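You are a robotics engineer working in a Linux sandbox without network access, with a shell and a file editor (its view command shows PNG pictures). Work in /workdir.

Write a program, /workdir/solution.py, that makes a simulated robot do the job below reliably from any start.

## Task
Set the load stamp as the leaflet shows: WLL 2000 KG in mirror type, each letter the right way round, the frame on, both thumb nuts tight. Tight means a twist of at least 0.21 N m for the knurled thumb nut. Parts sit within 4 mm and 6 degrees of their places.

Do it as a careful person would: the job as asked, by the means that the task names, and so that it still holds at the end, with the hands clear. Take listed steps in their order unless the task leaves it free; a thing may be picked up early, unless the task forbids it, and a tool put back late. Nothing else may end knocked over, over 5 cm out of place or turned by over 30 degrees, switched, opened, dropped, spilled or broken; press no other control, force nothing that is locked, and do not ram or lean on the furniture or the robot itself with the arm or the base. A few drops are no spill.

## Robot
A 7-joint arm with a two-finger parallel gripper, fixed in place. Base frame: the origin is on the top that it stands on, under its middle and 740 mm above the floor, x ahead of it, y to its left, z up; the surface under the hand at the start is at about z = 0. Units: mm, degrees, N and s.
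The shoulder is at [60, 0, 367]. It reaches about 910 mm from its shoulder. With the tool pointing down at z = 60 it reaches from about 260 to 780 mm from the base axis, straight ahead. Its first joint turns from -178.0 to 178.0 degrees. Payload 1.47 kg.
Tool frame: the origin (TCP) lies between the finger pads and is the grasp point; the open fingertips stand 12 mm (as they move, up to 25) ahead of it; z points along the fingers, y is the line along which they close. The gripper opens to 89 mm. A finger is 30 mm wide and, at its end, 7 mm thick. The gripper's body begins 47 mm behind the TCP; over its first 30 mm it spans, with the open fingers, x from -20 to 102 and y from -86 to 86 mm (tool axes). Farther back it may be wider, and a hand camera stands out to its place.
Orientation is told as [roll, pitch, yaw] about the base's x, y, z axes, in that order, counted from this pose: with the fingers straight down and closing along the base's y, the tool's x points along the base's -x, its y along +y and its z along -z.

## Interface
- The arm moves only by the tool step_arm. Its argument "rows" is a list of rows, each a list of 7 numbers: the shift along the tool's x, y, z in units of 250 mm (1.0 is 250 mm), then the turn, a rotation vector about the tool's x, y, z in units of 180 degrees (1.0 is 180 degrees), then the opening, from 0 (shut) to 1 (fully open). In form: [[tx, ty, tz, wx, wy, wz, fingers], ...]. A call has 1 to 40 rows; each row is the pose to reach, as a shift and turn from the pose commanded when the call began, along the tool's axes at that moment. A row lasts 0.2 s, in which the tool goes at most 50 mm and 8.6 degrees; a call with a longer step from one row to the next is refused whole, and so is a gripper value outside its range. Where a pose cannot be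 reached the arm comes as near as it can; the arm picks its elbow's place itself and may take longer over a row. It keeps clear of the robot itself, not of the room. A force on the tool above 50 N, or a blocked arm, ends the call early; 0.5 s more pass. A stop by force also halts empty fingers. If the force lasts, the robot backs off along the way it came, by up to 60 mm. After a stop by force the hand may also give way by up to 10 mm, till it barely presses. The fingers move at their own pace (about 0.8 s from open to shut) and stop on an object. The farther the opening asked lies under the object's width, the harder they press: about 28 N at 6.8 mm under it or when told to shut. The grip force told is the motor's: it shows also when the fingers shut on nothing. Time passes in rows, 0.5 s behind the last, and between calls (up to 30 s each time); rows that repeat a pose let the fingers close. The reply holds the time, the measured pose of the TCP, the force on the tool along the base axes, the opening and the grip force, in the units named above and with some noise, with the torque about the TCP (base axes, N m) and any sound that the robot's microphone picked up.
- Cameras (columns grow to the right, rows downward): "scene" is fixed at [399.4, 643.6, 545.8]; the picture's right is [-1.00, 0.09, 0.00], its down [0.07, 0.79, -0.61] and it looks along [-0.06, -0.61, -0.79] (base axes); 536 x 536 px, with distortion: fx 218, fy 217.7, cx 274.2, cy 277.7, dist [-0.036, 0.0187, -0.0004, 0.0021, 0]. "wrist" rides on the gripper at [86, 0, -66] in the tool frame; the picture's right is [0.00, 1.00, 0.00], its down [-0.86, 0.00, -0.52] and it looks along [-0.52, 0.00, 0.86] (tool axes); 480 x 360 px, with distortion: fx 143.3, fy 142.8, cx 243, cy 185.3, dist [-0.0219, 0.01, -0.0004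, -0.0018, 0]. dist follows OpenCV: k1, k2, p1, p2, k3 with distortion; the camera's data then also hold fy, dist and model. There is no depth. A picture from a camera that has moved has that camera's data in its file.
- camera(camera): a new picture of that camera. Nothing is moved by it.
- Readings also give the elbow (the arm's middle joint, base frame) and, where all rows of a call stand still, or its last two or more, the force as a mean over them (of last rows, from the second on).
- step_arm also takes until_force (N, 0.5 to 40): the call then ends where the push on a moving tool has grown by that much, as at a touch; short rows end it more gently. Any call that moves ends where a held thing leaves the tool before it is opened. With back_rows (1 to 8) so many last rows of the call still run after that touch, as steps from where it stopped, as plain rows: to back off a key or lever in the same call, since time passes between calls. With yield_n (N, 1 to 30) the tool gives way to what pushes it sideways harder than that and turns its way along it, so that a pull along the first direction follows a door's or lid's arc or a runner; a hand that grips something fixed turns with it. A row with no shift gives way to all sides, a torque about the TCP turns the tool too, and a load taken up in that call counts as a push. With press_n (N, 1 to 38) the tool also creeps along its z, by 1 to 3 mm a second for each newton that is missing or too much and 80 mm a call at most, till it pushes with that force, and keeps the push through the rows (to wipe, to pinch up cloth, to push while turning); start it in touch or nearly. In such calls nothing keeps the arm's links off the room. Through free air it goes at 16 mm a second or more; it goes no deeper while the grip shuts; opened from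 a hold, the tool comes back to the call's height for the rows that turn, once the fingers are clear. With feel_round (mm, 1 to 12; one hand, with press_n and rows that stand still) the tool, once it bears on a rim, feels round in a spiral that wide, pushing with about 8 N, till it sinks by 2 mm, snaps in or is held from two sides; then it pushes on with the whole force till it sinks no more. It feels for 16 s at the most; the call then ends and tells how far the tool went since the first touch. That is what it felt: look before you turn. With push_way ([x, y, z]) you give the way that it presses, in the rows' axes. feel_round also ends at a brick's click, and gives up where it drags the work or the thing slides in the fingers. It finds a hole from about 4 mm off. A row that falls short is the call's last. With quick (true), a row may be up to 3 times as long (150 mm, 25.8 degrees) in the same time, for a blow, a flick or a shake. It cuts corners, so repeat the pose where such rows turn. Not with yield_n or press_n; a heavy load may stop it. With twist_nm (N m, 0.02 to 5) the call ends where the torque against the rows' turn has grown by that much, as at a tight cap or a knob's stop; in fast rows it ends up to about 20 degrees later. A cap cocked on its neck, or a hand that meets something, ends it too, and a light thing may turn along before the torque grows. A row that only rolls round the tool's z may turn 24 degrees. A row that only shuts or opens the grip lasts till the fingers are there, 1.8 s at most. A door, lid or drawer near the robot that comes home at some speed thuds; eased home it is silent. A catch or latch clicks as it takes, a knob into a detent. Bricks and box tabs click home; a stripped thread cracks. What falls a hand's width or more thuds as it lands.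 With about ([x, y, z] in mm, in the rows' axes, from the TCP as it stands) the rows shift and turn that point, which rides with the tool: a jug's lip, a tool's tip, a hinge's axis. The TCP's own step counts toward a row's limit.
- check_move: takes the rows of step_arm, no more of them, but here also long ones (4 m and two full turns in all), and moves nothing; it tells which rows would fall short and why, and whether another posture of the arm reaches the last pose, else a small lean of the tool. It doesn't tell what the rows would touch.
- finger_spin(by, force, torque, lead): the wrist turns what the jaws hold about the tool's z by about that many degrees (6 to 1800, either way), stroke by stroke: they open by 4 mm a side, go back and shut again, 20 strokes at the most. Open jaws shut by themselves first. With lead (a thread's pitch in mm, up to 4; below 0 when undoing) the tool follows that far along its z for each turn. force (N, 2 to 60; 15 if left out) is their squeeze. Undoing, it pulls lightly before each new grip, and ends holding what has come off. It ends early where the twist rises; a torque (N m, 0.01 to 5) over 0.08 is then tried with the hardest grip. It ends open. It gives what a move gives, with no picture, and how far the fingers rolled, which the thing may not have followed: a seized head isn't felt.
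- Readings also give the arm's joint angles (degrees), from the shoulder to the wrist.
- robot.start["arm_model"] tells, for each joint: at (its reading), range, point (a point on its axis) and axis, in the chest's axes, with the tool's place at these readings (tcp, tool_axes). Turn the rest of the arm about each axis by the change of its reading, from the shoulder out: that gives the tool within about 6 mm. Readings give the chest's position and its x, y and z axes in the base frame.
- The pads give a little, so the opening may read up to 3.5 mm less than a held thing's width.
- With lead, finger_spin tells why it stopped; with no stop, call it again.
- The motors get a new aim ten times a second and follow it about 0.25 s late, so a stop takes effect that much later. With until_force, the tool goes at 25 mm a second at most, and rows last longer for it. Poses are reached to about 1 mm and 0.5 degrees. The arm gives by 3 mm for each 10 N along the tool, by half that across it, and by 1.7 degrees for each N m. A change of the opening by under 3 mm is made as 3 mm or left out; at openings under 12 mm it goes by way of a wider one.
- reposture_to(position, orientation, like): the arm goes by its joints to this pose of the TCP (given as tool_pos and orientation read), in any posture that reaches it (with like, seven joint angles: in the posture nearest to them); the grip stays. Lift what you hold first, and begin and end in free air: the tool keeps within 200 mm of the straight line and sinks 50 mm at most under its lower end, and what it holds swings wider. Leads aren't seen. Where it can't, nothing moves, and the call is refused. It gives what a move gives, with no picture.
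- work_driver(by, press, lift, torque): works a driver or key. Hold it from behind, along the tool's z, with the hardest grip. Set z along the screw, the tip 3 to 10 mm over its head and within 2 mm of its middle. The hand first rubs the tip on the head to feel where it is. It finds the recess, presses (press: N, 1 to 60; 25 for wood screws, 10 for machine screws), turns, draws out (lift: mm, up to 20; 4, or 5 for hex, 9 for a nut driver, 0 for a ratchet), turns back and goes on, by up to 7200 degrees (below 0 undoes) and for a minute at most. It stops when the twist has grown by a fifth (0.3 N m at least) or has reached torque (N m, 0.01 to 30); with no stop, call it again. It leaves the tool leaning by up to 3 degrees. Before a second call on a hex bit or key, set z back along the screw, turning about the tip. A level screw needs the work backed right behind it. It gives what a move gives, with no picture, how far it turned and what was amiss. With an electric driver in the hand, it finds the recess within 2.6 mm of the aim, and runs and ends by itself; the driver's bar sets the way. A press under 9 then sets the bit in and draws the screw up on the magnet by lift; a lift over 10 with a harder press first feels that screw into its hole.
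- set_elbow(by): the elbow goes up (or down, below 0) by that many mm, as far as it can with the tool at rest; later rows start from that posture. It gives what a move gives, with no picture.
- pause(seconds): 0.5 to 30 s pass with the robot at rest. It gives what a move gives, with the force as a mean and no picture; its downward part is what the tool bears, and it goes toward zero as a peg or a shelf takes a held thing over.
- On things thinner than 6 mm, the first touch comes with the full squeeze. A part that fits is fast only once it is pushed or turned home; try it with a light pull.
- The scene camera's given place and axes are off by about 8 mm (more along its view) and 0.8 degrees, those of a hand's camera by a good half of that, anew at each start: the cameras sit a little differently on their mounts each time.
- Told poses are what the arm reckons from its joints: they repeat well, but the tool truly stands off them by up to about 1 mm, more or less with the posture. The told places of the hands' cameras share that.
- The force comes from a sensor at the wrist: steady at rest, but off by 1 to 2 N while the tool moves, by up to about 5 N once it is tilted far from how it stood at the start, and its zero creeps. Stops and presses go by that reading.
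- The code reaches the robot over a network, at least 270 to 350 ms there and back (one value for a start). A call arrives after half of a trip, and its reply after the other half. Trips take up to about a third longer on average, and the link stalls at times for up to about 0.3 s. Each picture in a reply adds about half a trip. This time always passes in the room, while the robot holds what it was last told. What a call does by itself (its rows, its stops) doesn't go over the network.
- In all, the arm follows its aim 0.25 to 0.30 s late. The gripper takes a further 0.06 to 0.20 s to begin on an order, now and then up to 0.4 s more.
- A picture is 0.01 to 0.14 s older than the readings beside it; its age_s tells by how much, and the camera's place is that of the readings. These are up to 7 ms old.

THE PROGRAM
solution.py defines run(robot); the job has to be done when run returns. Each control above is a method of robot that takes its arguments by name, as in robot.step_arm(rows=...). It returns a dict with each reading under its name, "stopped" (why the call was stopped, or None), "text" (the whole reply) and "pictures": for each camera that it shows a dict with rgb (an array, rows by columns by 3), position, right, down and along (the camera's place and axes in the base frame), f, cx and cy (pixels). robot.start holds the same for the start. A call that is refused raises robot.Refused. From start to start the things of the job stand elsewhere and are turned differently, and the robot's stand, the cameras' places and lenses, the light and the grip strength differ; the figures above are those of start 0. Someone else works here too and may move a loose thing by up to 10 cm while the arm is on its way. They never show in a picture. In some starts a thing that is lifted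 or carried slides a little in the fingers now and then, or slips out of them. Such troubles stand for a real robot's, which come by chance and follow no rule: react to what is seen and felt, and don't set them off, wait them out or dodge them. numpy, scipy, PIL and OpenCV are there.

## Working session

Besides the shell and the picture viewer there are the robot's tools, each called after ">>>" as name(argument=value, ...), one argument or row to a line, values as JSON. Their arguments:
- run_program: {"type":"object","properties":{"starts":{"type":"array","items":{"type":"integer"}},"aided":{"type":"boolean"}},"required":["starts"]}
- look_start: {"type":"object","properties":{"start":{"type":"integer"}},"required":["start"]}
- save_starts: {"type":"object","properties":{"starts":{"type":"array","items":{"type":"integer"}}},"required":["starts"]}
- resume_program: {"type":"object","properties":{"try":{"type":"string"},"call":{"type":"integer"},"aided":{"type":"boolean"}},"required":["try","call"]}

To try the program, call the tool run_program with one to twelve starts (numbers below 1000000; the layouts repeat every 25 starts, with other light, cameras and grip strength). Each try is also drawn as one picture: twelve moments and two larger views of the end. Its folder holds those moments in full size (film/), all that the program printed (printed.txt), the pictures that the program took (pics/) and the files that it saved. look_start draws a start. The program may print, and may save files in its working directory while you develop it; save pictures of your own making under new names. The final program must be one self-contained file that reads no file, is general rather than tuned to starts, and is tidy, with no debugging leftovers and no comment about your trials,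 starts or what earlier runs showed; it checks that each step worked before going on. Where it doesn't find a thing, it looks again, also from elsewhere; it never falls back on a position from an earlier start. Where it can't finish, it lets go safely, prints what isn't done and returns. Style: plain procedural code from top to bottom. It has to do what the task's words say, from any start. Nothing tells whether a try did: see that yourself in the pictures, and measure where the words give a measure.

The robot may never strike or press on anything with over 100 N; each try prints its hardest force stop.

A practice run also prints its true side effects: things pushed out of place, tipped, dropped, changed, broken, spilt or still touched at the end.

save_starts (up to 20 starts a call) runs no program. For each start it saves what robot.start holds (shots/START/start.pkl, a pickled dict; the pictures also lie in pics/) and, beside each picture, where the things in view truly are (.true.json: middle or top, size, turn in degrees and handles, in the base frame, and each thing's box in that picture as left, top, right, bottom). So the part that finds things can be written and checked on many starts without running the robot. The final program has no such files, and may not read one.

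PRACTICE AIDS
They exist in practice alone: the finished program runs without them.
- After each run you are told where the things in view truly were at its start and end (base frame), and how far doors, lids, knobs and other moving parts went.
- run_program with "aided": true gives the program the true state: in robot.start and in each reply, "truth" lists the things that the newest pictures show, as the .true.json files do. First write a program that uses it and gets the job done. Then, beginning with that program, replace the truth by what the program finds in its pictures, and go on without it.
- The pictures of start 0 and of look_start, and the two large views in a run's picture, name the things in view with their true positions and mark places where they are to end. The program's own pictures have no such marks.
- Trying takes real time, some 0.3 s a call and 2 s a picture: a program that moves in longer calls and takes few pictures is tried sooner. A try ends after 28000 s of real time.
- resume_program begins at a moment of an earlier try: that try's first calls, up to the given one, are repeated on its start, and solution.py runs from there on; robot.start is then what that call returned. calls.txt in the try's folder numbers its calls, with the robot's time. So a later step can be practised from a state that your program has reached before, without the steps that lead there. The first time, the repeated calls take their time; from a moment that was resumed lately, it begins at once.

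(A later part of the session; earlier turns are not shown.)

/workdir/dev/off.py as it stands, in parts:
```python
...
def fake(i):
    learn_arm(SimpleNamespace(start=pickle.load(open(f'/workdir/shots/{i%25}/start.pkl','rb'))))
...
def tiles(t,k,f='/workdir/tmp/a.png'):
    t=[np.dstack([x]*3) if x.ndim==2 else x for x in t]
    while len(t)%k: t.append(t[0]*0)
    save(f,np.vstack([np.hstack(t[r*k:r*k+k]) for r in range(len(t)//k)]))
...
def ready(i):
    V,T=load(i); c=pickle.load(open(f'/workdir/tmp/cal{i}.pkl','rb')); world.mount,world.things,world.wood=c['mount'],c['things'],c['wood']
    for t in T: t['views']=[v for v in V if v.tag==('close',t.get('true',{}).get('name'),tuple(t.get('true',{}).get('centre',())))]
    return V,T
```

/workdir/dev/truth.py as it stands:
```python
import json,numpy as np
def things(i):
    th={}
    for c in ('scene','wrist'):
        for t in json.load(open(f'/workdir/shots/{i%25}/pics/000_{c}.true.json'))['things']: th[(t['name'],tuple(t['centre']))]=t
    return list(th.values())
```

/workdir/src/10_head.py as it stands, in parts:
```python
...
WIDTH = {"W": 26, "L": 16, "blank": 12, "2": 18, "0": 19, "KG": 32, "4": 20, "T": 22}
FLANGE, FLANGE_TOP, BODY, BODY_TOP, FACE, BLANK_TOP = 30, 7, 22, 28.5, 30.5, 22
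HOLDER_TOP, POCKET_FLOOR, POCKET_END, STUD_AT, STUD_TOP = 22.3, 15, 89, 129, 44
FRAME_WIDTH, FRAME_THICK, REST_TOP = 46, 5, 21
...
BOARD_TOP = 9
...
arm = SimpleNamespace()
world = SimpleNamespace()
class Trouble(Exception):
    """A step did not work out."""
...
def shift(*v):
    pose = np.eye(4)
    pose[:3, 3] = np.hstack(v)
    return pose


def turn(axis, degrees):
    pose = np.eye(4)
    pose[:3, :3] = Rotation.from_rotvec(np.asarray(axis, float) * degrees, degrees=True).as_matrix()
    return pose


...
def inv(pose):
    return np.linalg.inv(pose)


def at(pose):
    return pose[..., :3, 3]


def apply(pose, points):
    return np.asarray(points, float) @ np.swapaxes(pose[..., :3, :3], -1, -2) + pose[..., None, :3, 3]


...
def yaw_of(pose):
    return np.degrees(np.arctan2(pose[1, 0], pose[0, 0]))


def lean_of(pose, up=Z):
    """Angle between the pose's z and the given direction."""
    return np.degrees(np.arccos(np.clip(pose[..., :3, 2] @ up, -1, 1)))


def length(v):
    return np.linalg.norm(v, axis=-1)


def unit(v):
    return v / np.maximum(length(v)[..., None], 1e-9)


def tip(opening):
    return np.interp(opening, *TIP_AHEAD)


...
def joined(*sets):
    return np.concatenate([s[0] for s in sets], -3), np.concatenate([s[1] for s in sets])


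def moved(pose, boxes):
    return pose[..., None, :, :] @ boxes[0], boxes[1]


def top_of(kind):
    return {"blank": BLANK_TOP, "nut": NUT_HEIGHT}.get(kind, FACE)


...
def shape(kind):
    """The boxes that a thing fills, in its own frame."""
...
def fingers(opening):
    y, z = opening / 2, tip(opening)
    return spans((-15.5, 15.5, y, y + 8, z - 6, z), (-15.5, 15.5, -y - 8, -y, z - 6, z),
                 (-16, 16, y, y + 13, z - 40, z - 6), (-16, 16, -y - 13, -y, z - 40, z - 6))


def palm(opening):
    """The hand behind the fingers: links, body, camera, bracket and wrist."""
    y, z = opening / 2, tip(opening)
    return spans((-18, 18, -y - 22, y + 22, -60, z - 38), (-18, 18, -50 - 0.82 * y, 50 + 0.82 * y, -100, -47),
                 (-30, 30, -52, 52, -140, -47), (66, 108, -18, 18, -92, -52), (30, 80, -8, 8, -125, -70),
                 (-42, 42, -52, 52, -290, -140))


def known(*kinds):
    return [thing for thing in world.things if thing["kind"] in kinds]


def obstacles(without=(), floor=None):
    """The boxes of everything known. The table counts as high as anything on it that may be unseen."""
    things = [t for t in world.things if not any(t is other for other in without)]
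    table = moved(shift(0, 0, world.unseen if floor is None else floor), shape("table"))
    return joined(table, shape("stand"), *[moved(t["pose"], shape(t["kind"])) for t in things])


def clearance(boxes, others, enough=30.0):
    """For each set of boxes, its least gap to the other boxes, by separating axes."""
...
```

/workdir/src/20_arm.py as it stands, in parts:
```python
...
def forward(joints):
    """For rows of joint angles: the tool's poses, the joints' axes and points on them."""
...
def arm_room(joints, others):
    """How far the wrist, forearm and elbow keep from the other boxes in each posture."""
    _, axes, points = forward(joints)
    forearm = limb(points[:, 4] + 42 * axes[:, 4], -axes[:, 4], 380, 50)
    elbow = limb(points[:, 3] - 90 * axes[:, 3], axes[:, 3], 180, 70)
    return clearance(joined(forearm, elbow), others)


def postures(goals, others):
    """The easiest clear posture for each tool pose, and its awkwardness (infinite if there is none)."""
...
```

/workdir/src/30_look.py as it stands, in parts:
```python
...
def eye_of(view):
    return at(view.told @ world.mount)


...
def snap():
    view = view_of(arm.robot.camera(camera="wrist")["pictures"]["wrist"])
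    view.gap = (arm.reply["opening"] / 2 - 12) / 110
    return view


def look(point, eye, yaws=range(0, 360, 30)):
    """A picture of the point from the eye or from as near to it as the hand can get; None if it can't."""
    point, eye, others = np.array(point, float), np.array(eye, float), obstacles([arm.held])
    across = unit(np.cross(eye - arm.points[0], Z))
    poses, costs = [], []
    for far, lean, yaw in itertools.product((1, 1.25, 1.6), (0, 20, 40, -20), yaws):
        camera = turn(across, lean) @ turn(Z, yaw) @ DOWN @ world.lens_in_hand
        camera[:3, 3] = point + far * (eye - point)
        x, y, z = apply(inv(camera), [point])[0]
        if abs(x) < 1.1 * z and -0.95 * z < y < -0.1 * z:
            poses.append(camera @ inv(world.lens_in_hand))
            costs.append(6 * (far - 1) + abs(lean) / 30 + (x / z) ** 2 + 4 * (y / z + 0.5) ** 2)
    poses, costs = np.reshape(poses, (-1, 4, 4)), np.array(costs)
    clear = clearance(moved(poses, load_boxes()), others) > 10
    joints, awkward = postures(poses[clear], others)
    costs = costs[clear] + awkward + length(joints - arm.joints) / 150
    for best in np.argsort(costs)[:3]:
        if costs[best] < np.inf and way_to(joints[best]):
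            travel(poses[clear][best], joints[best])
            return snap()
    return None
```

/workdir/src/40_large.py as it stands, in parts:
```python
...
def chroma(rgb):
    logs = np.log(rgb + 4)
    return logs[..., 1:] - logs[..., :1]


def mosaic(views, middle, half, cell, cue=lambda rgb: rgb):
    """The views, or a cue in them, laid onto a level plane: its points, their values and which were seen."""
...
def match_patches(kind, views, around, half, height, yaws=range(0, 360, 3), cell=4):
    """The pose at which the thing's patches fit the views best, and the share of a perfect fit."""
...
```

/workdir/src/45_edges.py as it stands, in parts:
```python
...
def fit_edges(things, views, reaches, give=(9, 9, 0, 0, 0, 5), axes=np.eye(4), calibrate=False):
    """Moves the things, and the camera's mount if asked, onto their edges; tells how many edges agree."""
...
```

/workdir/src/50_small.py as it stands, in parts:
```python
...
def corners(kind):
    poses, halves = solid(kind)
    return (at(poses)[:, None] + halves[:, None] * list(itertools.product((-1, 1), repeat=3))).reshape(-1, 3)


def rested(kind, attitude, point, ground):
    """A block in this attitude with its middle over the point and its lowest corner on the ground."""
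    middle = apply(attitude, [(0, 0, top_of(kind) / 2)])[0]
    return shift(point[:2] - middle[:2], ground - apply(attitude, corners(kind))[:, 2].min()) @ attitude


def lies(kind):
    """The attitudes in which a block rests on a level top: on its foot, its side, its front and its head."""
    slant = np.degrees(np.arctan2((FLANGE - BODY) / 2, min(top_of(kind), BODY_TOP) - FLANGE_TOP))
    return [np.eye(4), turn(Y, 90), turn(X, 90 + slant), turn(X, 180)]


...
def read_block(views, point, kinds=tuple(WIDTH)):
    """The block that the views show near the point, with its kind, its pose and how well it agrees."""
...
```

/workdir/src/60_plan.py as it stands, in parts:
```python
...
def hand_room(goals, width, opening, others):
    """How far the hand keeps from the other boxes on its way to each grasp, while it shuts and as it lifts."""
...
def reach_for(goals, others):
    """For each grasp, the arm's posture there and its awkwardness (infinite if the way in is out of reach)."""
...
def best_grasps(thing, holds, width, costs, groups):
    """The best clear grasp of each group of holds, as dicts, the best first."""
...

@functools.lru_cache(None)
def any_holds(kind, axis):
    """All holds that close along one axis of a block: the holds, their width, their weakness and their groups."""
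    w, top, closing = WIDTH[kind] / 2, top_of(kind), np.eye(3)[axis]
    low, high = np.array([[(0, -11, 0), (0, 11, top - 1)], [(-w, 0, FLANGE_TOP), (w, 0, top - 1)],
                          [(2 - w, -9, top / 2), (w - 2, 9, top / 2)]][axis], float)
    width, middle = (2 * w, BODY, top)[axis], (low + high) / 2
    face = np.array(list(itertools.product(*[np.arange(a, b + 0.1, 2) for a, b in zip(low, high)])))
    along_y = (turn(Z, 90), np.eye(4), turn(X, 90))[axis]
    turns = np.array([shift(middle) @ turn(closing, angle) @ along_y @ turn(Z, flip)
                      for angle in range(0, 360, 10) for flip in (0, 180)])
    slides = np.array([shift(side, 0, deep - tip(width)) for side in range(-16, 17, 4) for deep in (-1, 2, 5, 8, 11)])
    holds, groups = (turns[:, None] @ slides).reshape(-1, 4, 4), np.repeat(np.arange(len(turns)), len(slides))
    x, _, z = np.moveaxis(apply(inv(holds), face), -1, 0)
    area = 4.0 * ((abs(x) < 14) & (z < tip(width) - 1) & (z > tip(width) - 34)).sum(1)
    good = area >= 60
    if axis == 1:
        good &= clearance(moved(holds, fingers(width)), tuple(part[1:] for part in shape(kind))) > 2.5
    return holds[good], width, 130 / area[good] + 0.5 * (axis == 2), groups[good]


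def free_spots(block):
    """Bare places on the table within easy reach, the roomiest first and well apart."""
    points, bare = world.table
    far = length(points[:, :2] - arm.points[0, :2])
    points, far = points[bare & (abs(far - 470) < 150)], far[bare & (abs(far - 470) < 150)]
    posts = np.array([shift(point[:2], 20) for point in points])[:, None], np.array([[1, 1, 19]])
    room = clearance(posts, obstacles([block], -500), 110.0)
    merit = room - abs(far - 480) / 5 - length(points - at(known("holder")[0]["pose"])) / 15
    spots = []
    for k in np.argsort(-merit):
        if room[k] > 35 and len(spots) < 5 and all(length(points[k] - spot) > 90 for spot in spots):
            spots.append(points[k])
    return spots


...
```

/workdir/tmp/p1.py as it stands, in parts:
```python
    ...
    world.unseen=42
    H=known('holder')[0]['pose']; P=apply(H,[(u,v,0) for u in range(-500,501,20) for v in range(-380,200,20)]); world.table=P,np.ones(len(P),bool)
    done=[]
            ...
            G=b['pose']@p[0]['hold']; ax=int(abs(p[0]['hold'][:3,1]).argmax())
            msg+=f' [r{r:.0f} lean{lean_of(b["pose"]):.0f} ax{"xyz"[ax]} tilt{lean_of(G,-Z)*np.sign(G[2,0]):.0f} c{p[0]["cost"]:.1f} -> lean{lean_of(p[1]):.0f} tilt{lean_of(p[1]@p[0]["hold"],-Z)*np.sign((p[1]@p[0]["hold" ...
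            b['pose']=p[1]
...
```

View /workdir/tmp/a.png

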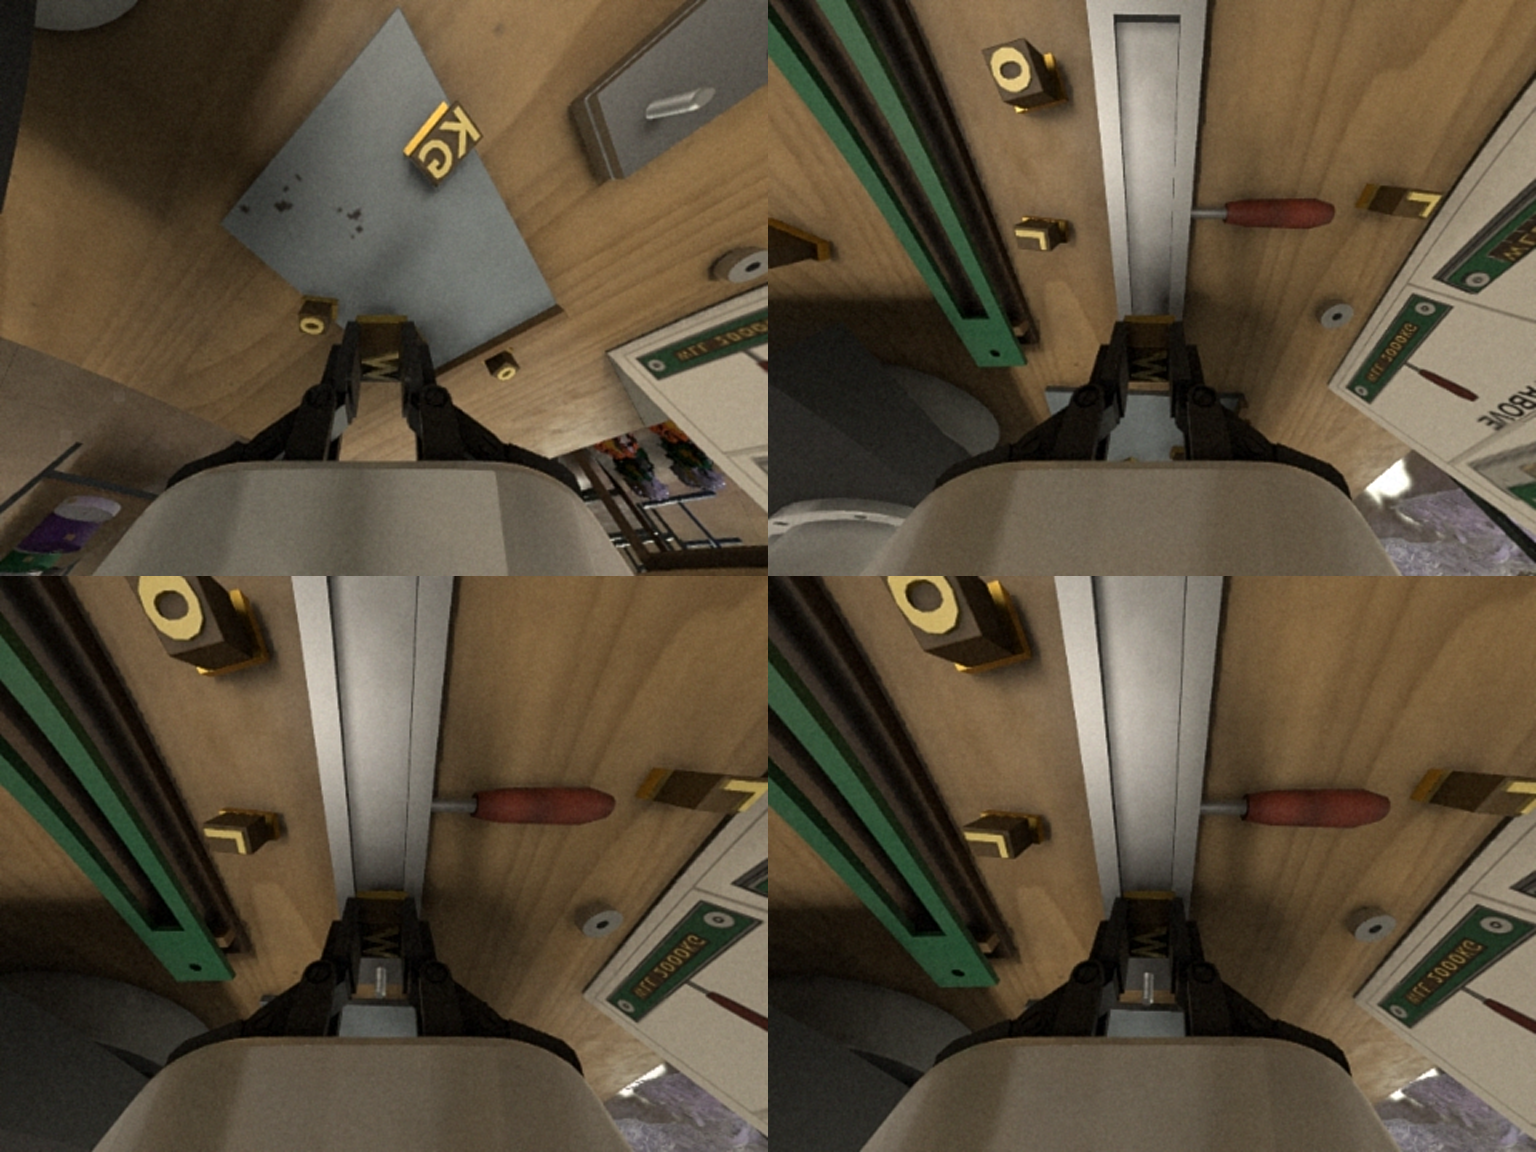

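```bash
cd /workdir && python3 - <<'E'
import re
s=open('src/60_plan.py').read()
s=s.replace("for deep in (-1, 2, 5, 8, 11)])","for deep in (-4, -2, 1, 4, 7, 10)])").replace("good = area >= 60","good = area >= 36")
a=s.index("def free_spots"); 
s=s[:a]+'''def askew(block, holds, width, weakness, groups, angle):
    """The same holds, turned about the upright: the fingers then take the block by two edges or turn it square."""
    middle, radians = shift(0, 0, top_of(block["kind"]) / 2), np.radians(abs(angle))
    return (middle @ turn(block["pose"][2, :3], angle) @ inv(middle) @ holds,
            width * np.cos(radians) + FLANGE * np.sin(radians), weakness + radians, groups)


def free_spots(thing):
    """Bare places on the table within easy reach, the roomiest first and well apart."""
    ticks = np.arange(-640, 641, 20)
    points = np.array([(x, y, 0) for x, y in itertools.product(ticks + arm.points[0, 0], ticks)
                       if cv2.pointPolygonTest(world.table, (float(x), float(y)), False) > 0])
    far = length(points[:, :2] - arm.points[0, :2])
    posts = np.array([shift(point[:2], 20) for point in points])[:, None], np.array([[1, 1, 19]])
    room = clearance(posts, obstacles([thing], -500), 90.0)
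    merit = room - abs(far - 460) / 4 - length(points - at(known("holder")[0]["pose"])) / 15
    spots = []
    for k in np.argsort(-merit):
        if room[k] > 35 and len(spots) < 6 and all(length(points[k] - spot) > 80 for spot in spots):
            spots.append(points[k])
    return spots


def place_for(thing, grasp, lie, spots):
    """Where the thing can be put down in this attitude from this grasp: (cost, pose, posture), or None."""
    others, hold = obstacles([thing], 0), grasp["hold"]
    places, costs = [], []
    for (rank, spot), yaw in itertools.product(enumerate(spots), range(0, 360, 30)):
        places.append(rested(thing["kind"], turn(Z, yaw) @ lie, spot, 0))
        costs.append(0.15 * rank + 2 * (places[-1][:2, 2] @ unit(spot[:2] - arm.points[0, :2])) + 2 * length(lie[:2, 2]))
    places, costs = np.reshape(places, (-1, 4, 4)), np.array(costs)
    clear = np.flatnonzero(hand_room(places @ hold, grasp["width"], grasp["width"] + 12, others) > 1.5)
    joints, awkward = reach_for(places[clear] @ hold, others)
    costs = costs[clear] + awkward + abs(joints[:, 6] - grasp["joints"][6]) / 300
    return (costs.min(), places[clear][costs.argmin()], joints[costs.argmin()]) if np.isfinite(costs).any() else None


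def grasps_towards(block, lie, holds, width, weakness, groups):
    """The grasps among the holds that also keep the hand off the table once the block is in the given attitude."""
    ends = rested(block["kind"], lie, Z, 0) @ holds
    good = (lean_of(block["pose"] @ holds, -Z) < 76) & (lean_of(ends, -Z) < 76) & (abs(ends[:, 2, 1]) < 0.3)
    good[good] = clearance(moved(ends[good], joined(fingers(width), palm(width + 12))), shape("table")) > 1.5
    return best_grasps(block, holds[good], width, (weakness + (lean_of(ends, -Z) / 50) ** 2)[good], groups[good])


def plan_shift(block):
    """A grasp and a place that bring a block nearer to standing free: (grasp, pose, posture), or None."""
    kind, spots = block["kind"], free_spots(block)
    square = [any_holds(kind, axis) for axis in range(3) if abs(block["pose"][2, axis]) < 0.5]
    skew = [askew(block, *holds, angle) for holds in square for angle in (-40, -20, 20, 40)]
    lying = [lie @ turn(Z, flip) for lie in lies(kind)[1:3] for flip in (0, 180)]
    as_is = max([np.eye(4), *lying, lies(kind)[3]], key=lambda lie: lie[2, :3] @ block["pose"][2, :3])
    stages = [([np.eye(4)], square), ([as_is], square), ([as_is], skew)]
    if lean_of(block["pose"]) > 140:
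        stages.insert(0, (lying, square))
    for targets, choices in stages:
        options = [(grasp, lie) for lie in targets for holds in choices for grasp in grasps_towards(block, lie, *holds)]
        plans = []
        for grasp, lie in sorted(options, key=lambda option: option[0]["cost"]):
            place = place_for(block, grasp, lie, spots)
            plans += [(grasp["cost"] + place[0], grasp, *place[1:])] if place else []
            if len(plans) == 3:
                break
        if plans:
            return min(plans, key=lambda plan: plan[0])[1:]
    return None
'''
open('src/60_plan.py','w').write(s)
s=open('tmp/p1.py').read()
s=s.replace("P=apply(H,[(u,v,0) for u in range(-500,501,20) for v in range(-380,200,20)]); world.table=P,np.ones(len(P),bool)","world.table=cv2.convexHull(np.float32(np.vstack([[(0,0,0)]]+[apply(t['pose'],corners(t['kind'])) if t['kind'] in WIDTH else apply(t['pose'],[(x,y,0) for x in (-85,85) for y in (-120,120)]) if t['kind']=='board' else [at(t['pose'])] for t in W]))[:,:2].copy())")
s=s.replace("c{p[0][\"cost\"]:.1f}","c{p[0][\"cost\"]:.1f} w{p[0][\"width\"]:.0f}")
open('tmp/p1.py','w').write(s)
E
(python3 tmp/p1.py 105 121 115 120 > tmp/oa.txt 2>&1 &  python3 tmp/p1.py 104 117 124 107 113 > tmp/ob.txt 2>&1; wait); cat tmp/oa.txt tmp/ob.txt
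```

```text
105 W  6.8 0s
105 L  [r429 lean0 axx tilt0 c1.0 w16 -> lean0 tilt0 at[-109.  113.]] 5.2 2s
105 L  [r185 lean0 axx tilt-30 c1.6 w16 -> lean0 tilt-30 at[-109.  113.]] 4.6 2s
105 2  [r656 lean0 axx tilt0 c0.7 w18 -> lean0 tilt0 at[-109.  113.]] 2.5 2s
105 0  8.3 0s
105 0  [r601 lean101 axx tilt-31 c3.1 w19 -> lean0 tilt70 at[-38. 154.]] 2.7 0s
105 0  [r163 lean0 axx tilt-30 c1.3 w19 -> lean0 tilt-30 at[-109.  113.]] 2.5 2s
105 KG  8.2 0s
121 W  [r196 lean0 axx tilt-30 c1.3 w26 -> lean0 tilt-30 at[-97. 123.]] 2.4 2s
121 L  [r243 lean90 axy tilt70 c2.7 w22 -> lean0 tilt-20 at[-97. 123.]] 2.6 1s
121 0  7.0 0s
121 0  [r562 lean101 axx tilt1 c1.1 w19 -> lean101 tilt1 at[-110.  130.]] [r559 lean101 axx tilt-31 c3.7 w19 -> lean0 tilt70 at[122. 151.]] 2.6 2s
121 KG  [r328 lean101 axx tilt71 c2.3 w32 -> lean0 tilt-30 at[-97. 123.]] 2.2 0s
115 W  [r232 lean101 axz tilt-23 c2.4 w30 -> lean101 tilt-23 at[-77. 151.]] [r505 lean101 axx tilt-31 c3.8 w26 -> lean0 tilt70 at[-168. -246.]] 2.8 2s
115 L  5.9 0s
120 blank  [r786 lean90 axy tilt30 c4.3 w22 -> lean90 tilt30 at[115. 141.]] [r466 lean90 axy tilt70 c4.4 w22 -> lean0 tilt-20 at[125. 136.]] 2.6 1s
120 2  [r678 lean90 axy tilt-20 c4.4 w22 -> lean0 tilt70 at[225. 143.]] 2.4 0s
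120 0  5.7 0s
120 0  [r161 lean0 axy tilt-30 c1.8 w22 -> lean0 tilt-30 at[125. 136.]] 2.5 2s
104 L  [r789 lean90 axy tilt40 c4.1 w31 -> lean90 tilt40 at[37. 96.]] [r482 lean90 axy tilt-20 c4.8 w22 -> lean0 tilt70 at[  71. -257.]] [r281 lean0 axy tilt-10 c1.1 w22 -> lean0 tilt-10 at[49. 87.]] 2.5 5s
104 0  [r746 lean0 axy tilt20 c1.1 w22 -> lean0 tilt20 at[288. 241.]] 2.5 2s
117 W  [r717 lean0 axx tilt10 c0.7 w26 -> lean0 tilt10 at[ 100. -100.]] 2.3 3s
117 blank  [r392 lean90 axy tilt60 c6.0 w22 -> lean0 tilt-30 at[163. 114.]] 2.2 0s
117 2  6.2 0s
117 KG  STUCK r803 lean90 None 7s
124 L  [r653 lean21 axx tilt13 c0.8 w16 -> lean0 tilt-10 at[  22. -106.]] 2.3 2s
124 L  STUCK r378 lean90 None 1s
124 blank  [r747 lean0 axx tilt20 c1.6 w12 -> lean0 tilt20 at[  22. -106.]] 2.3 2s
124 0  [r211 lean0 axx tilt-30 c1.4 w19 -> lean0 tilt-30 at[  22. -106.]] 2.3 2s
107 W  6.5 0s
107 L  [r804 lean0 axx tilt40 c2.6 w16 -> lean0 tilt40 at[ 153. -163.]] 2.4 2s
107 2  [r556 lean0 axy tilt-10 c1.0 w22 -> lean0 tilt-10 at[ 153. -163.]] 2.2 2s
107 0  [r339 lean17 axy tilt-24 c1.0 w22 -> lean0 tilt-10 at[ 153. -163.]] 2.2 2s
107 0  [r814 lean0 axx tilt40 c2.2 w19 -> lean0 tilt40 at[ 153. -163.]] 2.3 3s
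107 0  [r120 lean0 axx tilt-30 c5.9 w34 -> lean0 tilt-30 at[ 153. -163.]] 2.3 3s
113 W  [r192 lean0 axx tilt-30 c1.3 w26 -> lean0 tilt-30 at[-69. -91.]] 2.4 2s
113 L  [r725 lean0 axy tilt10 c0.9 w22 -> lean0 tilt10 at[-69. -91.]] 2.3 3s
113 L  [r323 lean23 axy tilt-30 c1.3 w22 -> lean0 tilt-20 at[-69. -91.]] 2.3 2s
113 2  [r823 lean0 axx tilt40 c2.4 w18 -> lean0 tilt40 at[-69. -91.]] 2.3 3s
113 0  [r497 lean0 axx tilt-0 c0.8 w19 -> lean0 tilt-0 at[-69. -91.]] 2.5 2s
113 0  [r207 lean0 axx tilt-20 c1.4 w19 -> lean0 tilt-20 at[-69. -91.]] 2.4 2s
```

```bash
cd /workdir && cat > tmp/p2.py <<'E'
exec(open('dev/off.py').read())
tl=[]
for i,k in ((117,'KG'),(124,'L')):
    V,T=ready(i); W=world.things
    for t in T:
        if t['kind'] in WIDTH or t['kind']=='nut':
            if t['tilt']:
                b=read_block(t['views'],np.array([*t['true']['centre'][:2],14]),[t['kind']]); t['pose']=b['pose']
            W.append(t)
    b=[t for t in known(k) if t['tilt']==90][0]
    print(i,b['pose'].round(2))
    for o in W:
        if o is not b and length(at(o['pose'])-at(b['pose']))<200: print('  ',o['kind'],at(o['pose']).round(),yaw_of(o['pose']).round(),clearance(moved(b['pose'],shape(k)),moved(o['pose'],shape(o['kind'])),100.0))
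    tl+=[cv2.resize(v.rgb,None,fx=1.1,fy=1.1) for v in (b['views']*3)[:3]]
    others=obstacles([b],0)
    for axis in range(3):
        if abs(b['pose'][2,axis])<.5:
            for ang in (0,-40,-20,20,40):
                holds,width,weak,groups=askew(b,*any_holds(k,axis),ang)
                g=b['pose']@holds; ok=lean_of(g,-Z)<76
                r=hand_room(g[ok],width,width+9,others)
                j,c=postures(g[ok][r>1.5],others); j2,c2=reach_for(g[ok][r>1.5],others)
                print('   ',axis,ang,ok.sum(),(r>1.5).sum(),np.isfinite(c).sum(),np.isfinite(c2).sum(), r.max().round(1))
tiles(tl,3)
E
python3 tmp/p2.py
```

```text
117 [[  -0.     -0.23    0.97  834.14]
 [   0.     -0.97   -0.23 -214.44]
 [   1.      0.      0.     16.  ]
 [   0.      0.      0.      1.  ]]
   board [ 731. -204.    0.] -1.0 [14.63]
   W [ 727. -263.    9.] -107.0 [77.06]
   T [ 771. -150.    9.] -7.0 [63.82]
    1 0 370 177 0 0 12.0
    1 -40 370 184 0 0 12.0
    1 -20 370 184 0 0 12.0
    1 20 370 184 0 0 12.0
    1 40 370 184 0 0 12.0
    2 0 1608 799 0 0 12.0
    2 -40 1608 781 0 0 12.0
    2 -20 1608 753 0 0 12.0
    2 20 1608 604 0 0 11.8
    2 40 1608 683 0 0 12.0
124 [[ -0.     0.76   0.65 434.2 ]
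 [ -0.    -0.65   0.76  52.29]
 [  1.     0.     0.     8.  ]
 [  0.     0.     0.     1.  ]]
   holder [556. 189.   0.] -130.0 [2.27]
   board [423. -51.   0.] -130.0 [1.33]
   0 [ 396. -103.    9.] 130.0 [100.]
   KG [430.   0.   9.] 44.0 [25.03]
   nut [615.  -3.   0.] 65.0 [100.]
   T [ 440. -117.    9.] -135.0 [100.]
    1 0 446 0 0 0 1.2
    1 -40 446 0 0 0 -0.3
    1 -20 446 0 0 0 -0.0
    1 20 446 0 0 0 -0.1
    1 40 446 0 0 0 -0.3
    2 0 1472 0 0 0 -0.0
    2 -40 1472 0 0 0 -0.2
    2 -20 1472 0 0 0 -0.0
    2 20 1472 0 0 0 -0.0
    2 40 1472 0 0 0 -0.0
```

View /workdir/tmp/a.png

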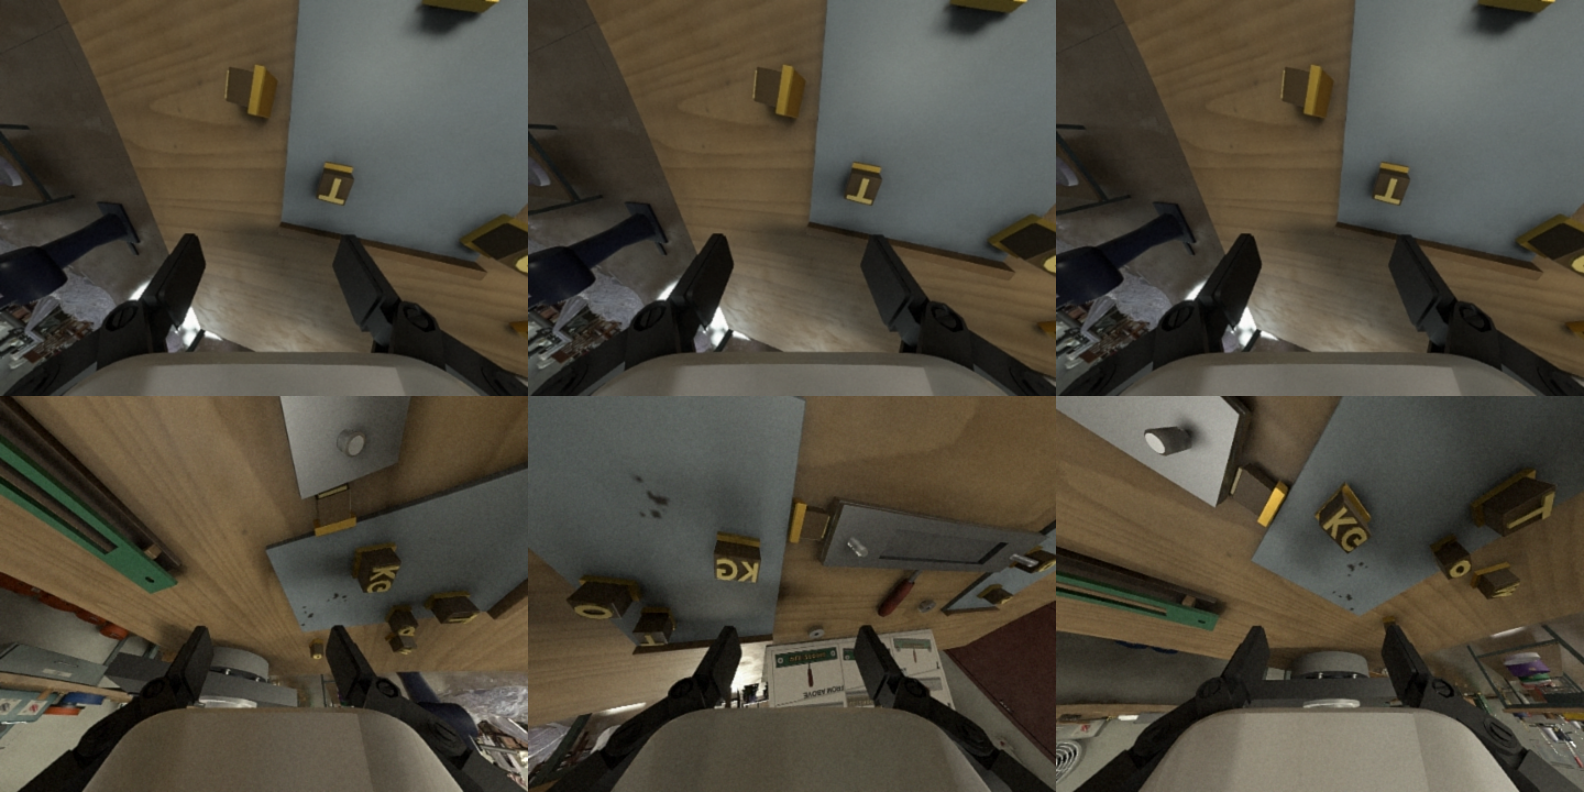

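```bash
cd /workdir && python3 - <<'E'
s=open('src/60_plan.py').read()
a=s.index('@functools.lru_cache(None)\ndef any_holds'); b=s.index('def askew')
s=s[:a]+'''@functools.lru_cache(None)
def any_holds(kind, part):
    """All holds on a block's sides, body, ends or flange: the holds, their width, their weakness and their groups."""
    w, top = WIDTH[kind] / 2, top_of(kind)
    closing, along_y, width, low, high = {
        "sides": (X, turn(Z, 90), 2 * w, (0, -11, 0), (0, 11, top - 1)),
        "body": (Y, np.eye(4), BODY, (-w, 0, FLANGE_TOP), (w, 0, top - 1)),
        "ends": (Z, turn(X, 90), top, (2 - w, -9, top / 2), (w - 2, 9, top / 2)),
        "flange": (Y, np.eye(4), FLANGE, (-w, 0, 0), (w, 0, FLANGE_TOP))}[part]
    face = np.array(list(itertools.product(*[np.arange(a, b + 0.1, 2) for a, b in zip(low, high)])))
    turns = np.array([shift(np.add(low, high) / 2) @ turn(closing, angle) @ along_y @ turn(Z, flip)
                      for angle in range(0, 360, 10) for flip in (0, 180)])
    slides = np.array([shift(side, 0, deep - tip(width)) for side in range(-16, 17, 4) for deep in (-4, -2, 1, 4, 7, 10)])
    holds, groups = (turns[:, None] @ slides).reshape(-1, 4, 4), np.repeat(np.arange(len(turns)), len(slides))
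    x, _, z = np.moveaxis(apply(inv(holds), face), -1, 0)
    area = 4.0 * ((abs(x) < 14) & (z < tip(width) - 1) & (z > tip(width) - 34)).sum(1)
    good = area >= 32
    if part == "body":
        good &= clearance(moved(holds, fingers(width)), tuple(boxes[1:] for boxes in shape(kind))) > 2.5
    return holds[good], width, 130 / area[good] + 0.5 * (part == "ends"), groups[good]


'''+s[b:]
s=s.replace('''    square = [any_holds(kind, axis) for axis in range(3) if abs(block["pose"][2, axis]) < 0.5]
''','''    square = [any_holds(kind, part) for part in ("sides", "body", "ends", "flange")]
    square = [holds for holds in square if abs((block["pose"] @ holds[0][0])[2, 1]) < 0.5]
''')
open('src/60_plan.py','w').write(s)
E
cat > tmp/p2.py <<'E'
exec(open('dev/off.py').read())
for i,k in ((117,'KG'),):
    V,T=ready(i); W=world.things
    for t in T:
        if t['kind'] in WIDTH or t['kind']=='nut':
            if t['tilt']:
                b=read_block(t['views'],np.array([*t['true']['centre'][:2],14]),[t['kind']]); t['pose']=b['pose']
            W.append(t)
    b=[t for t in known(k) if t['tilt']==90][0]
    for o in W: print('  ',o['kind'],at(o['pose']).round(),yaw_of(o['pose']).round())
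    others=obstacles([b],0)
    holds,width,weak,groups=any_holds(k,'body')
    g=b['pose']@holds; ok=lean_of(g,-Z)<76
    r=hand_room(g[ok],width,width+9,others); G=g[ok][r>1.5]
    j,c=postures(G,shape('table'))
    print(np.isfinite(c).sum())
    for gg,jj,cc in list(zip(G,j,c))[::6]: print(at(gg).round(),gg[:3,2].round(2),jj.round(),round(cc,1),arm_room(jj[None],others))
print(arm.limits)
E
python3 tmp/p2.py; python3 tmp/p1.py 124
```

```text
   holder [ 410. -191.    0.] 6.0
   frame [ 441. -397.   21.] 4.0
   leaflet [376. 107.   0.] 6.0
   board [ 139. -249.    0.] 14.0
   board [ 731. -204.    0.] -1.0
   rest [ 441. -397.    0.] 4.0
   W [ 727. -263.    9.] -107.0
   L [ 336. -295.    0.] 54.0
   L [578. -36.   0.] 145.0
   blank [ 110. -389.    6.] 53.0
   2 [  83. -256.    9.] 108.0
   0 [ 652. -121.    9.] -25.0
   0 [ 385. -295.    0.] -170.0
   0 [ 441. -302.    0.] 17.0
   KG [ 834. -214.   16.] 138.0
   nut [243. -37.   0.] -158.0
   nut [476. -18.   0.] -121.0
   4 [ 165. -186.    9.] 21.0
   T [ 771. -150.    9.] -7.0
0
[ 879. -225.   26.] [-0.91  0.22 -0.34] [-46. 111. -18.  36.  76.  86. 168.] inf [-87.32]
[ 874. -224.   33.] [-0.91  0.22 -0.34] [-44. 111. -18.  36.  83.  89. 168.] inf [-87.33]
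[ 871. -223.   40.] [-0.91  0.22 -0.34] [-40. 111. -19.  36. 102.  95. 168.] inf [-86.81]
[ 873. -224.   33.] [-0.84  0.2  -0.5 ] [-31. 111.   1.  36. 112. 135. 168.] inf [-95.14]
[ 867. -222.   43.] [-0.84  0.2  -0.5 ] [-32. 111.   4.  36.  98. 143. 168.] inf [-94.76]
[ 872. -224.   34.] [-0.62  0.15 -0.77] [ -41.   77. -168.   36. -106.  134. -168.] inf [30.]
[ 872. -224.   34.] [-0.62  0.15 -0.77] [-36. 110. -46.  36.  73. 117. 168.] inf [-56.71]
[ 875. -224.   34.] [-0.49  0.12 -0.87] [ 12.  76. 168.  36. 108. 132. 168.] inf [30.]
[ 875. -224.   34.] [-0.49  0.12 -0.87] [-33. 109. -37.  36.  63. 117. 168.] inf [-63.85]
[ 868. -223.   39.] [-0.33  0.08 -0.94] [ 12.  76. 168.  36. 117. 129. 168.] inf [30.]
[ 870. -223.   32.] [-0.33  0.08 -0.94] [ 13.  76. 168.  36. 114. 130. 168.] inf [30.]
[ 875. -224.   33.] [-0.33  0.08 -0.94] [-29. 106. -30.  36.  51. 117. 168.] inf [-34.16]
[ 868. -223.   39.] [-0.33  0.08 -0.94] [-28. 106. -29.  36.  50. 118. 168.] inf [-29.83]
[ 863. -221.   35.] [-0.17  0.04 -0.98] [ -24.   89. -168.   36.  168.   91.    2.] inf [30.]
[ 866. -222.   32.] [-0.17  0.04 -0.98] [ -46.   76. -168.   36. -122.  132. -168.] inf [30.]
[ 872. -224.   42.] [-0.17  0.04 -0.98] [-24. 102. -26.  36.  38. 110. 168.] inf [5.26]
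[ 868. -223.   41.] [-0.17  0.04 -0.98] [-24. 102. -25.  36.  38. 110. 168.] inf [7.17]
[ 864. -222.   38.] [-0.17  0.04 -0.98] [-23. 102. -25.  36.  37. 109. 168.] inf [8.65]
[ 860. -221.   37.] [-0. -0. -1.] [-15. 100.  -0.  36.   0. 115.  -2.] inf [-4.86]
[ 864. -222.   37.] [-0. -0. -1.] [-15. 111.   0.  36.  -0. 162.  -2.] inf [-95.02]
[ 867. -222.   37.] [-0. -0. -1.] [-15. 108.  -0.  36.   0. 140.  -2.] inf [-72.28]
[ 867. -222.   37.] [-0. -0. -1.] [-19.  98. -24.  36.  30.  93. 168.] inf [30.]
[ 864. -222.   37.] [-0. -0. -1.] [-19.  98. -24.  36.  29.  92. 168.] inf [30.]
[ 860. -221.   37.] [-0. -0. -1.] [-18.  97. -24.  36.  29.  91. 168.] inf [30.]
[ 860. -221.   39.] [ 0.17 -0.04 -0.98] [-16.  80.   1.  65.  -1.  65.  -2.] inf [30.]
[ 864. -222.   40.] [ 0.17 -0.04 -0.98] [-16.  80.   1.  65.  -1.  66.  -2.] inf [30.]
[ 864. -222.   40.] [ 0.17 -0.04 -0.98] [-15.  95. -23.  36.  26.  72. 168.] inf [30.]
[ 860. -221.   39.] [ 0.17 -0.04 -0.98] [-15.  95. -23.  36.  26.  71. 168.] inf [30.]
[ 859. -221.   41.] [ 0.33 -0.08 -0.94] [-16.  93.   1.  36.   0.  52.  -2.] inf [30.]
[ 859. -221.   41.] [ 0.33 -0.08 -0.94] [-13.  94. -22.  36.  26.  53. 168.] inf [30.]
[[-175.  175.]
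 [-116.  118.]
 [-175.  175.]
 [  -3.  181.]
 [-175.  175.]
 [ -95.  178.]
 [-175.  175.]]
124 L  [r653 lean21 axx tilt13 c0.8 w16 -> lean0 tilt-10 at[  22. -106.]] 2.3 2s
124 L  [r378 lean90 axy tilt10 c4.4 w30 -> lean90 tilt10 at[   8. -101.]] [r482 lean90 axy tilt50 c2.6 w22 -> lean0 tilt-40 at[  22. -106.]] 2.5 2s
124 blank  [r747 lean0 axx tilt20 c1.6 w12 -> lean0 tilt20 at[  22. -106.]] 2.3 2s
124 0  [r211 lean0 axx tilt-30 c1.4 w19 -> lean0 tilt-30 at[  22. -106.]] 2.3 3s
```

```bash
cd /workdir && cat > tmp/p3.py <<'E'
exec(open('dev/off.py').read())
fake(17)
print(arm.reply['joint angles'])
for j4 in (45,36,30,27,24,20,15):
    out=[]
    J=np.array([[0,a,0,j4,r,b,0] for a in np.arange(60,111,.5) for b in np.arange(-88,171,1.) for r in (0,)])
    P=forward(J)[0]; tilt=np.degrees(np.arctan2(P[:,0,2],-P[:,2,2]))
    for t in (20,30,40,50,60,70):
        m=(abs(tilt-t)<1)&(abs(at(P)[:,2]-40)<5)
        k=np.flatnonzero(m)[at(P)[m,0].argmax()] if m.any() else None
        out.append(None if k is None else (round(at(P)[k,0]-60),round(float(arm_room(J[k][None],shape('table'))[0]))))
    print(j4,out)
E
python3 tmp/p3.py; grep -A14 "START 17 " tmp/lay.txt | grep kilo
```

```text
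[77.5, -30.7, -69.1, 133.0, -32.4, 63.0, -152.5]
45 [(781, 30), (810, 30), (826, 30), (835, 30), (832, 30), (814, -7)]
36 [(791, 30), (817, 30), (835, 30), (843, 30), (840, 30), (826, -3)]
30 [(794, 30), (820, 30), (837, 30), (845, 30), (842, 30), (827, -7)]
27 [(794, 30), (820, 30), (839, 30), (847, 30), (842, 30), (828, -7)]
24 [(794, 30), (822, 30), (839, 30), (847, 30), (845, 30), (829, -6)]
20 [(794, 30), (820, 30), (839, 30), (846, 30), (843, 30), (827, -9)]
15 [(791, 30), (820, 30), (837, 30), (846, 30), (843, 30), None]
    kilogram block [848.0, -217.0, 16.0] [32.0, 30.0, 30.0] -13.0 90 [0.0, 32.0] {}
```

```bash
cd /workdir && (python3 tmp/p1.py 117 104 16 102 106 109 110 111 122 123 0 1 > tmp/oa.txt 2>&1 &  python3 tmp/p1.py 3 8 12 14 18 19 105 121 115 120 107 113 124 > tmp/ob.txt 2>&1; wait); cat tmp/oa.txt tmp/ob.txt | grep -E "STUCK|None|lean(9|1[0-9][0-9])|\] \[|Error"; cat tmp/oa.txt tmp/ob.txt | wc -l
```

```text
117 blank  [r392 lean90 axy tilt60 c6.0 w22 -> lean0 tilt-30 at[163. 114.]] 2.2 0s
117 KG  [r803 lean90 axy tilt40 c1.9 w30 -> lean90 tilt40 at[  -6. -109.]] [r465 lean90 axy tilt60 c2.0 w22 -> lean0 tilt-30 at[ -21. -108.]] 2.3 4s
104 L  [r789 lean90 axy tilt40 c4.1 w31 -> lean90 tilt40 at[37. 96.]] [r482 lean90 axy tilt-20 c4.8 w22 -> lean0 tilt70 at[  71. -257.]] [r281 lean0 axy tilt-10 c1.1 w22 -> lean0 tilt-10 at[49. 87.]] 2.5 6s
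16 L  [r241 lean90 axy tilt-20 c2.8 w22 -> lean90 tilt-20 at[  57. -105.]] [r476 lean90 axy tilt-20 c4.9 w22 -> lean0 tilt70 at[-102. -102.]] 2.2 2s
106 blank  [r660 lean90 axy tilt70 c4.9 w22 -> lean0 tilt-20 at[81. 91.]] 2.6 1s
106 0  [r353 lean90 axz tilt0 c3.2 w30 -> lean90 tilt0 at[ 73. 104.]] [r459 lean90 axy tilt-20 c4.4 w22 -> lean0 tilt70 at[81. 91.]] 2.3 2s
109 0  [r790 lean90 axy tilt40 c2.6 w22 -> lean90 tilt40 at[-122.  -87.]] [r460 lean90 axy tilt50 c2.7 w22 -> lean0 tilt-40 at[-88. 117.]] 2.4 2s
111 0  [r189 lean90 axy tilt70 c2.9 w22 -> lean0 tilt-20 at[-194. -166.]] 2.5 1s
122 0  [r584 lean90 axy tilt60 c2.2 w22 -> lean0 tilt-30 at[-198. -116.]] 2.5 1s
105 0  [r601 lean101 axx tilt-31 c3.1 w19 -> lean0 tilt70 at[-38. 154.]] 2.7 0s
121 L  [r243 lean90 axy tilt70 c2.7 w22 -> lean0 tilt-20 at[-97. 123.]] 2.6 1s
121 0  [r562 lean101 axx tilt1 c1.1 w19 -> lean101 tilt1 at[-110.  130.]] [r559 lean101 axx tilt-31 c3.7 w19 -> lean0 tilt70 at[122. 151.]] 2.6 2s
121 KG  [r328 lean101 axx tilt71 c2.3 w32 -> lean0 tilt-30 at[-97. 123.]] 2.2 1s
115 W  [r232 lean101 axz tilt-23 c2.4 w30 -> lean101 tilt-23 at[-77. 151.]] [r505 lean101 axx tilt-31 c3.8 w26 -> lean0 tilt70 at[-168. -246.]] 2.8 2s
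120 blank  [r786 lean90 axy tilt30 c4.3 w22 -> lean90 tilt30 at[115. 141.]] [r466 lean90 axy tilt70 c4.4 w22 -> lean0 tilt-20 at[125. 136.]] 2.6 1s
120 2  [r678 lean90 axy tilt-20 c4.4 w22 -> lean0 tilt70 at[225. 143.]] 2.4 1s
124 L  [r378 lean90 axy tilt10 c4.4 w30 -> lean90 tilt10 at[   8. -101.]] [r482 lean90 axy tilt50 c2.6 w22 -> lean0 tilt-40 at[  22. -106.]] 2.5 2s
98
```

```bash
cd /workdir
python3 - <<'E'
s=open('src/30_look.py').read()
s=s.replace('''(arm.reply["opening"] / 2 - 12) / 110''','''(arm.reply["opening"] / 2 - 3) / 135''')
s=s.replace('''"""A picture of the point from the eye or from as near to it as the hand can get; None if it can't."""''','''"""A list with a picture of the point from the eye, or from as near to it as the hand can get, if it can."""''')
s=s.replace("            return snap()\n    return None\n","            return [snap()]\n    return []\n")
s=s.rstrip('\n')+'''


def look_down(place, spots, height, **how):
    """Pictures from a height above the table, straight down on spots that are given in the place's frame."""
    points = apply(place, [(x, y, 0) for x, y in spots])
    return [view for point in points for view in look(point, [*point[:2], height], **how)]
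'''
open('src/30_look.py','w').write(s)
E
cat > src/70_survey.py <<'E'

# ---------------------------------------------------------------- taking stock

def find_holder_and_frame():
    """Looks from high above, first where the hand starts and then farther round, till both are seen."""
    around = shift(arm.points[0, :2], 0)
    around = around @ turn(Z, np.degrees(np.arctan2(*(at(arm.pose) - at(around))[1::-1])))
    views = []
    for angles in ((-40, 0, 40), (80, 120), (-80, -120)):
        for k, angle in enumerate(angles):
            views += look_down(around @ turn(Z, angle), [(330, 0), (560, 0)][::(-1) ** k], 430)
        middle = np.mean([eye_of(view) for view in views], 0) * [1, 1, 0]
        _, rgb, seen = mosaic(views, middle, 400, 8)
        tints = chroma(rgb)[seen]
        world.wood = np.median(tints[tints[:, 1] < np.median(tints[:, 1]) + 0.05], 0)
        holder, holder_share = match_patches("holder", views, middle, 100 + 70 * len(views), HOLDER_TOP)
        frame, frame_share = match_patches("frame", views, at(holder), 400, REST_TOP + FRAME_THICK, range(0, 180, 3))
        if holder_share > 0.5 and frame_share > 0.35:
            world.holder = {"kind": "holder", "pose": holder}
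            world.frame = {"kind": "frame", "pose": shift(0, 0, REST_TOP) @ frame}
            world.things += [world.holder, world.frame]
            return views
    raise Trouble("the holder and the frame are not to be seen")


def find_leaflet_and_boards(views):
    """Finds the leaflet beyond the holder's handle and a board beyond each of its ends."""
    holder = world.holder["pose"]
    yaw = round(yaw_of(holder))
    for spots in ([(-200, 90), (200, 90)], [(300, 0), (0, 150), (-300, 0)]):
        views = views + look_down(holder, spots, 390)
        leaflet, share = match_patches("leaflet", views, at(holder @ shift(0, 300, 0)), 160, 0, range(yaw - 30, yaw + 31, 2))
        if share > 0.5:
            break
    else:
        raise Trouble("the leaflet is not to be seen")
    world.things.append({"kind": "leaflet", "pose": leaflet})
    for end in (-300, 300):
        board, share = match_patches("board", views, at(holder @ shift(end, 0, 0)), 160, BOARD_TOP, range(yaw - 45, yaw + 46, 2))
        world.things += [{"kind": "board", "pose": board}] * bool(share > 0.45)


def sweep(offset=0):
    """Pictures of the whole working area."""
    spots = [(x + offset, y - offset) for k, x in enumerate((-370, -125, 125, 370)) for y in (-190, -20, 150)[::(-1) ** k]]
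    return look_down(world.holder["pose"], spots, 250)


def calibrate():
    """Measures the holder, the frame and the boards, and with them how the camera sits on the hand."""
    views, pair = [], [world.holder, world.frame]
    for thing, x, height, yaw in ((1, 70, 170, 90), (1, -70, 170, 270), (1, 0, 220, 180),
                                  (0, 0, 220, 0), (0, -70, 170, 90), (0, 70, 170, 270)):
        yaws = yaw_of(world.holder["pose"]) + yaw + np.array([-30, 0, 30])
        views += look_down(pair[thing]["pose"], [(x, 0)], height, yaws=yaws)
    fit_edges(pair, views, (14, 10, 6, 4, 2), calibrate=True)
    views += sweep()
    if fit_edges(pair, views, (2, 1.5), calibrate=True) < 300:
        raise Trouble("the edges of the holder and the frame do not agree between the pictures")
    fit_edges(known("board"), views, (8, 4, 2))
    world.things.append({"kind": "rest", "pose": shift(0, 0, -REST_TOP) @ world.frame["pose"]})
    return views
E
grep -n "calibrate" tmp/m*.py | head; cat tmp/m4.py; sed -n 1,30p tmp/m5.py
```

```text
tmp/m4.py:4:    fit_edges(W[:2],[v for v in V if v.tag=='cal'],(14,10,6,4,2),calibrate=True)
tmp/m4.py:5:    fit_edges(W[:2],[v for v in V if v.tag in('cal','ras')],(2,1.5),calibrate=True)
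exec(open('dev/off.py').read())
for i in DATA:
    V,T=big(i); W=world.things
    fit_edges(W[:2],[v for v in V if v.tag=='cal'],(14,10,6,4,2),calibrate=True)
    fit_edges(W[:2],[v for v in V if v.tag in('cal','ras')],(2,1.5),calibrate=True)
    fit_edges(W[3:],[v for v in V if v.tag=='ras'],(8,4,2))
    W.append(dict(kind='rest',pose=shift(0,0,-21)@W[1]['pose']))
    pickle.dump(dict(mount=world.mount,things=W,wood=world.wood),open(f'tmp/cal{i}.pkl','wb'))
exec(open('dev/off.py').read())
A={};E=[]
for i in DATA:
    V,T=ready(i)
    for t in T:
        if t['kind'] in WIDTH and t['tilt']==0 and len(t['views'])>1:
            b=dict(kind=t['kind'],pose=t['pose'].copy()); n=fit_edges([b],t['views'],(2.5,1.5))
            e=inv(t['pose'])@b['pose']; E.append([*(at(b['pose'])-at(t['pose']))[:2],yaw_of(e),n/len(world.left),np.median(abs(world.left))])
            g=np.stack(np.meshgrid(np.arange(-20,20,.1)+.05,np.arange(15,-15,-.1)-.05,[top_of(t['kind'])]),-1)[:,:,0]
            for v in t['views']:
                px,ok=project(v,apply(b['pose'],g))
                if ok.all():
                    a=cv2.remap(v.rgb,np.float32(px),None,cv2.INTER_CUBIC); A.setdefault(t['kind'],[]).append(a/np.percentile(a[50:250,120:280],95)*230)
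E=np.array(E); print(E.mean(0),E.std(0),abs(E).max(0))
out=[]
for k in A:
    im=np.ascontiguousarray(np.mean(A[k],0)); np.save(f'tmp/g_{k}.npy',im)
    for x in range(0,400,20):
        for y in range(10,300,20): cv2.circle(im,(x,y),2 if (x-200)%100==0 and (y-150)%100==0 else 1,(255,0,0) if x==200 or y==150 else (0,0,255),-1)
    out.append(im)
tiles(out,3)
```

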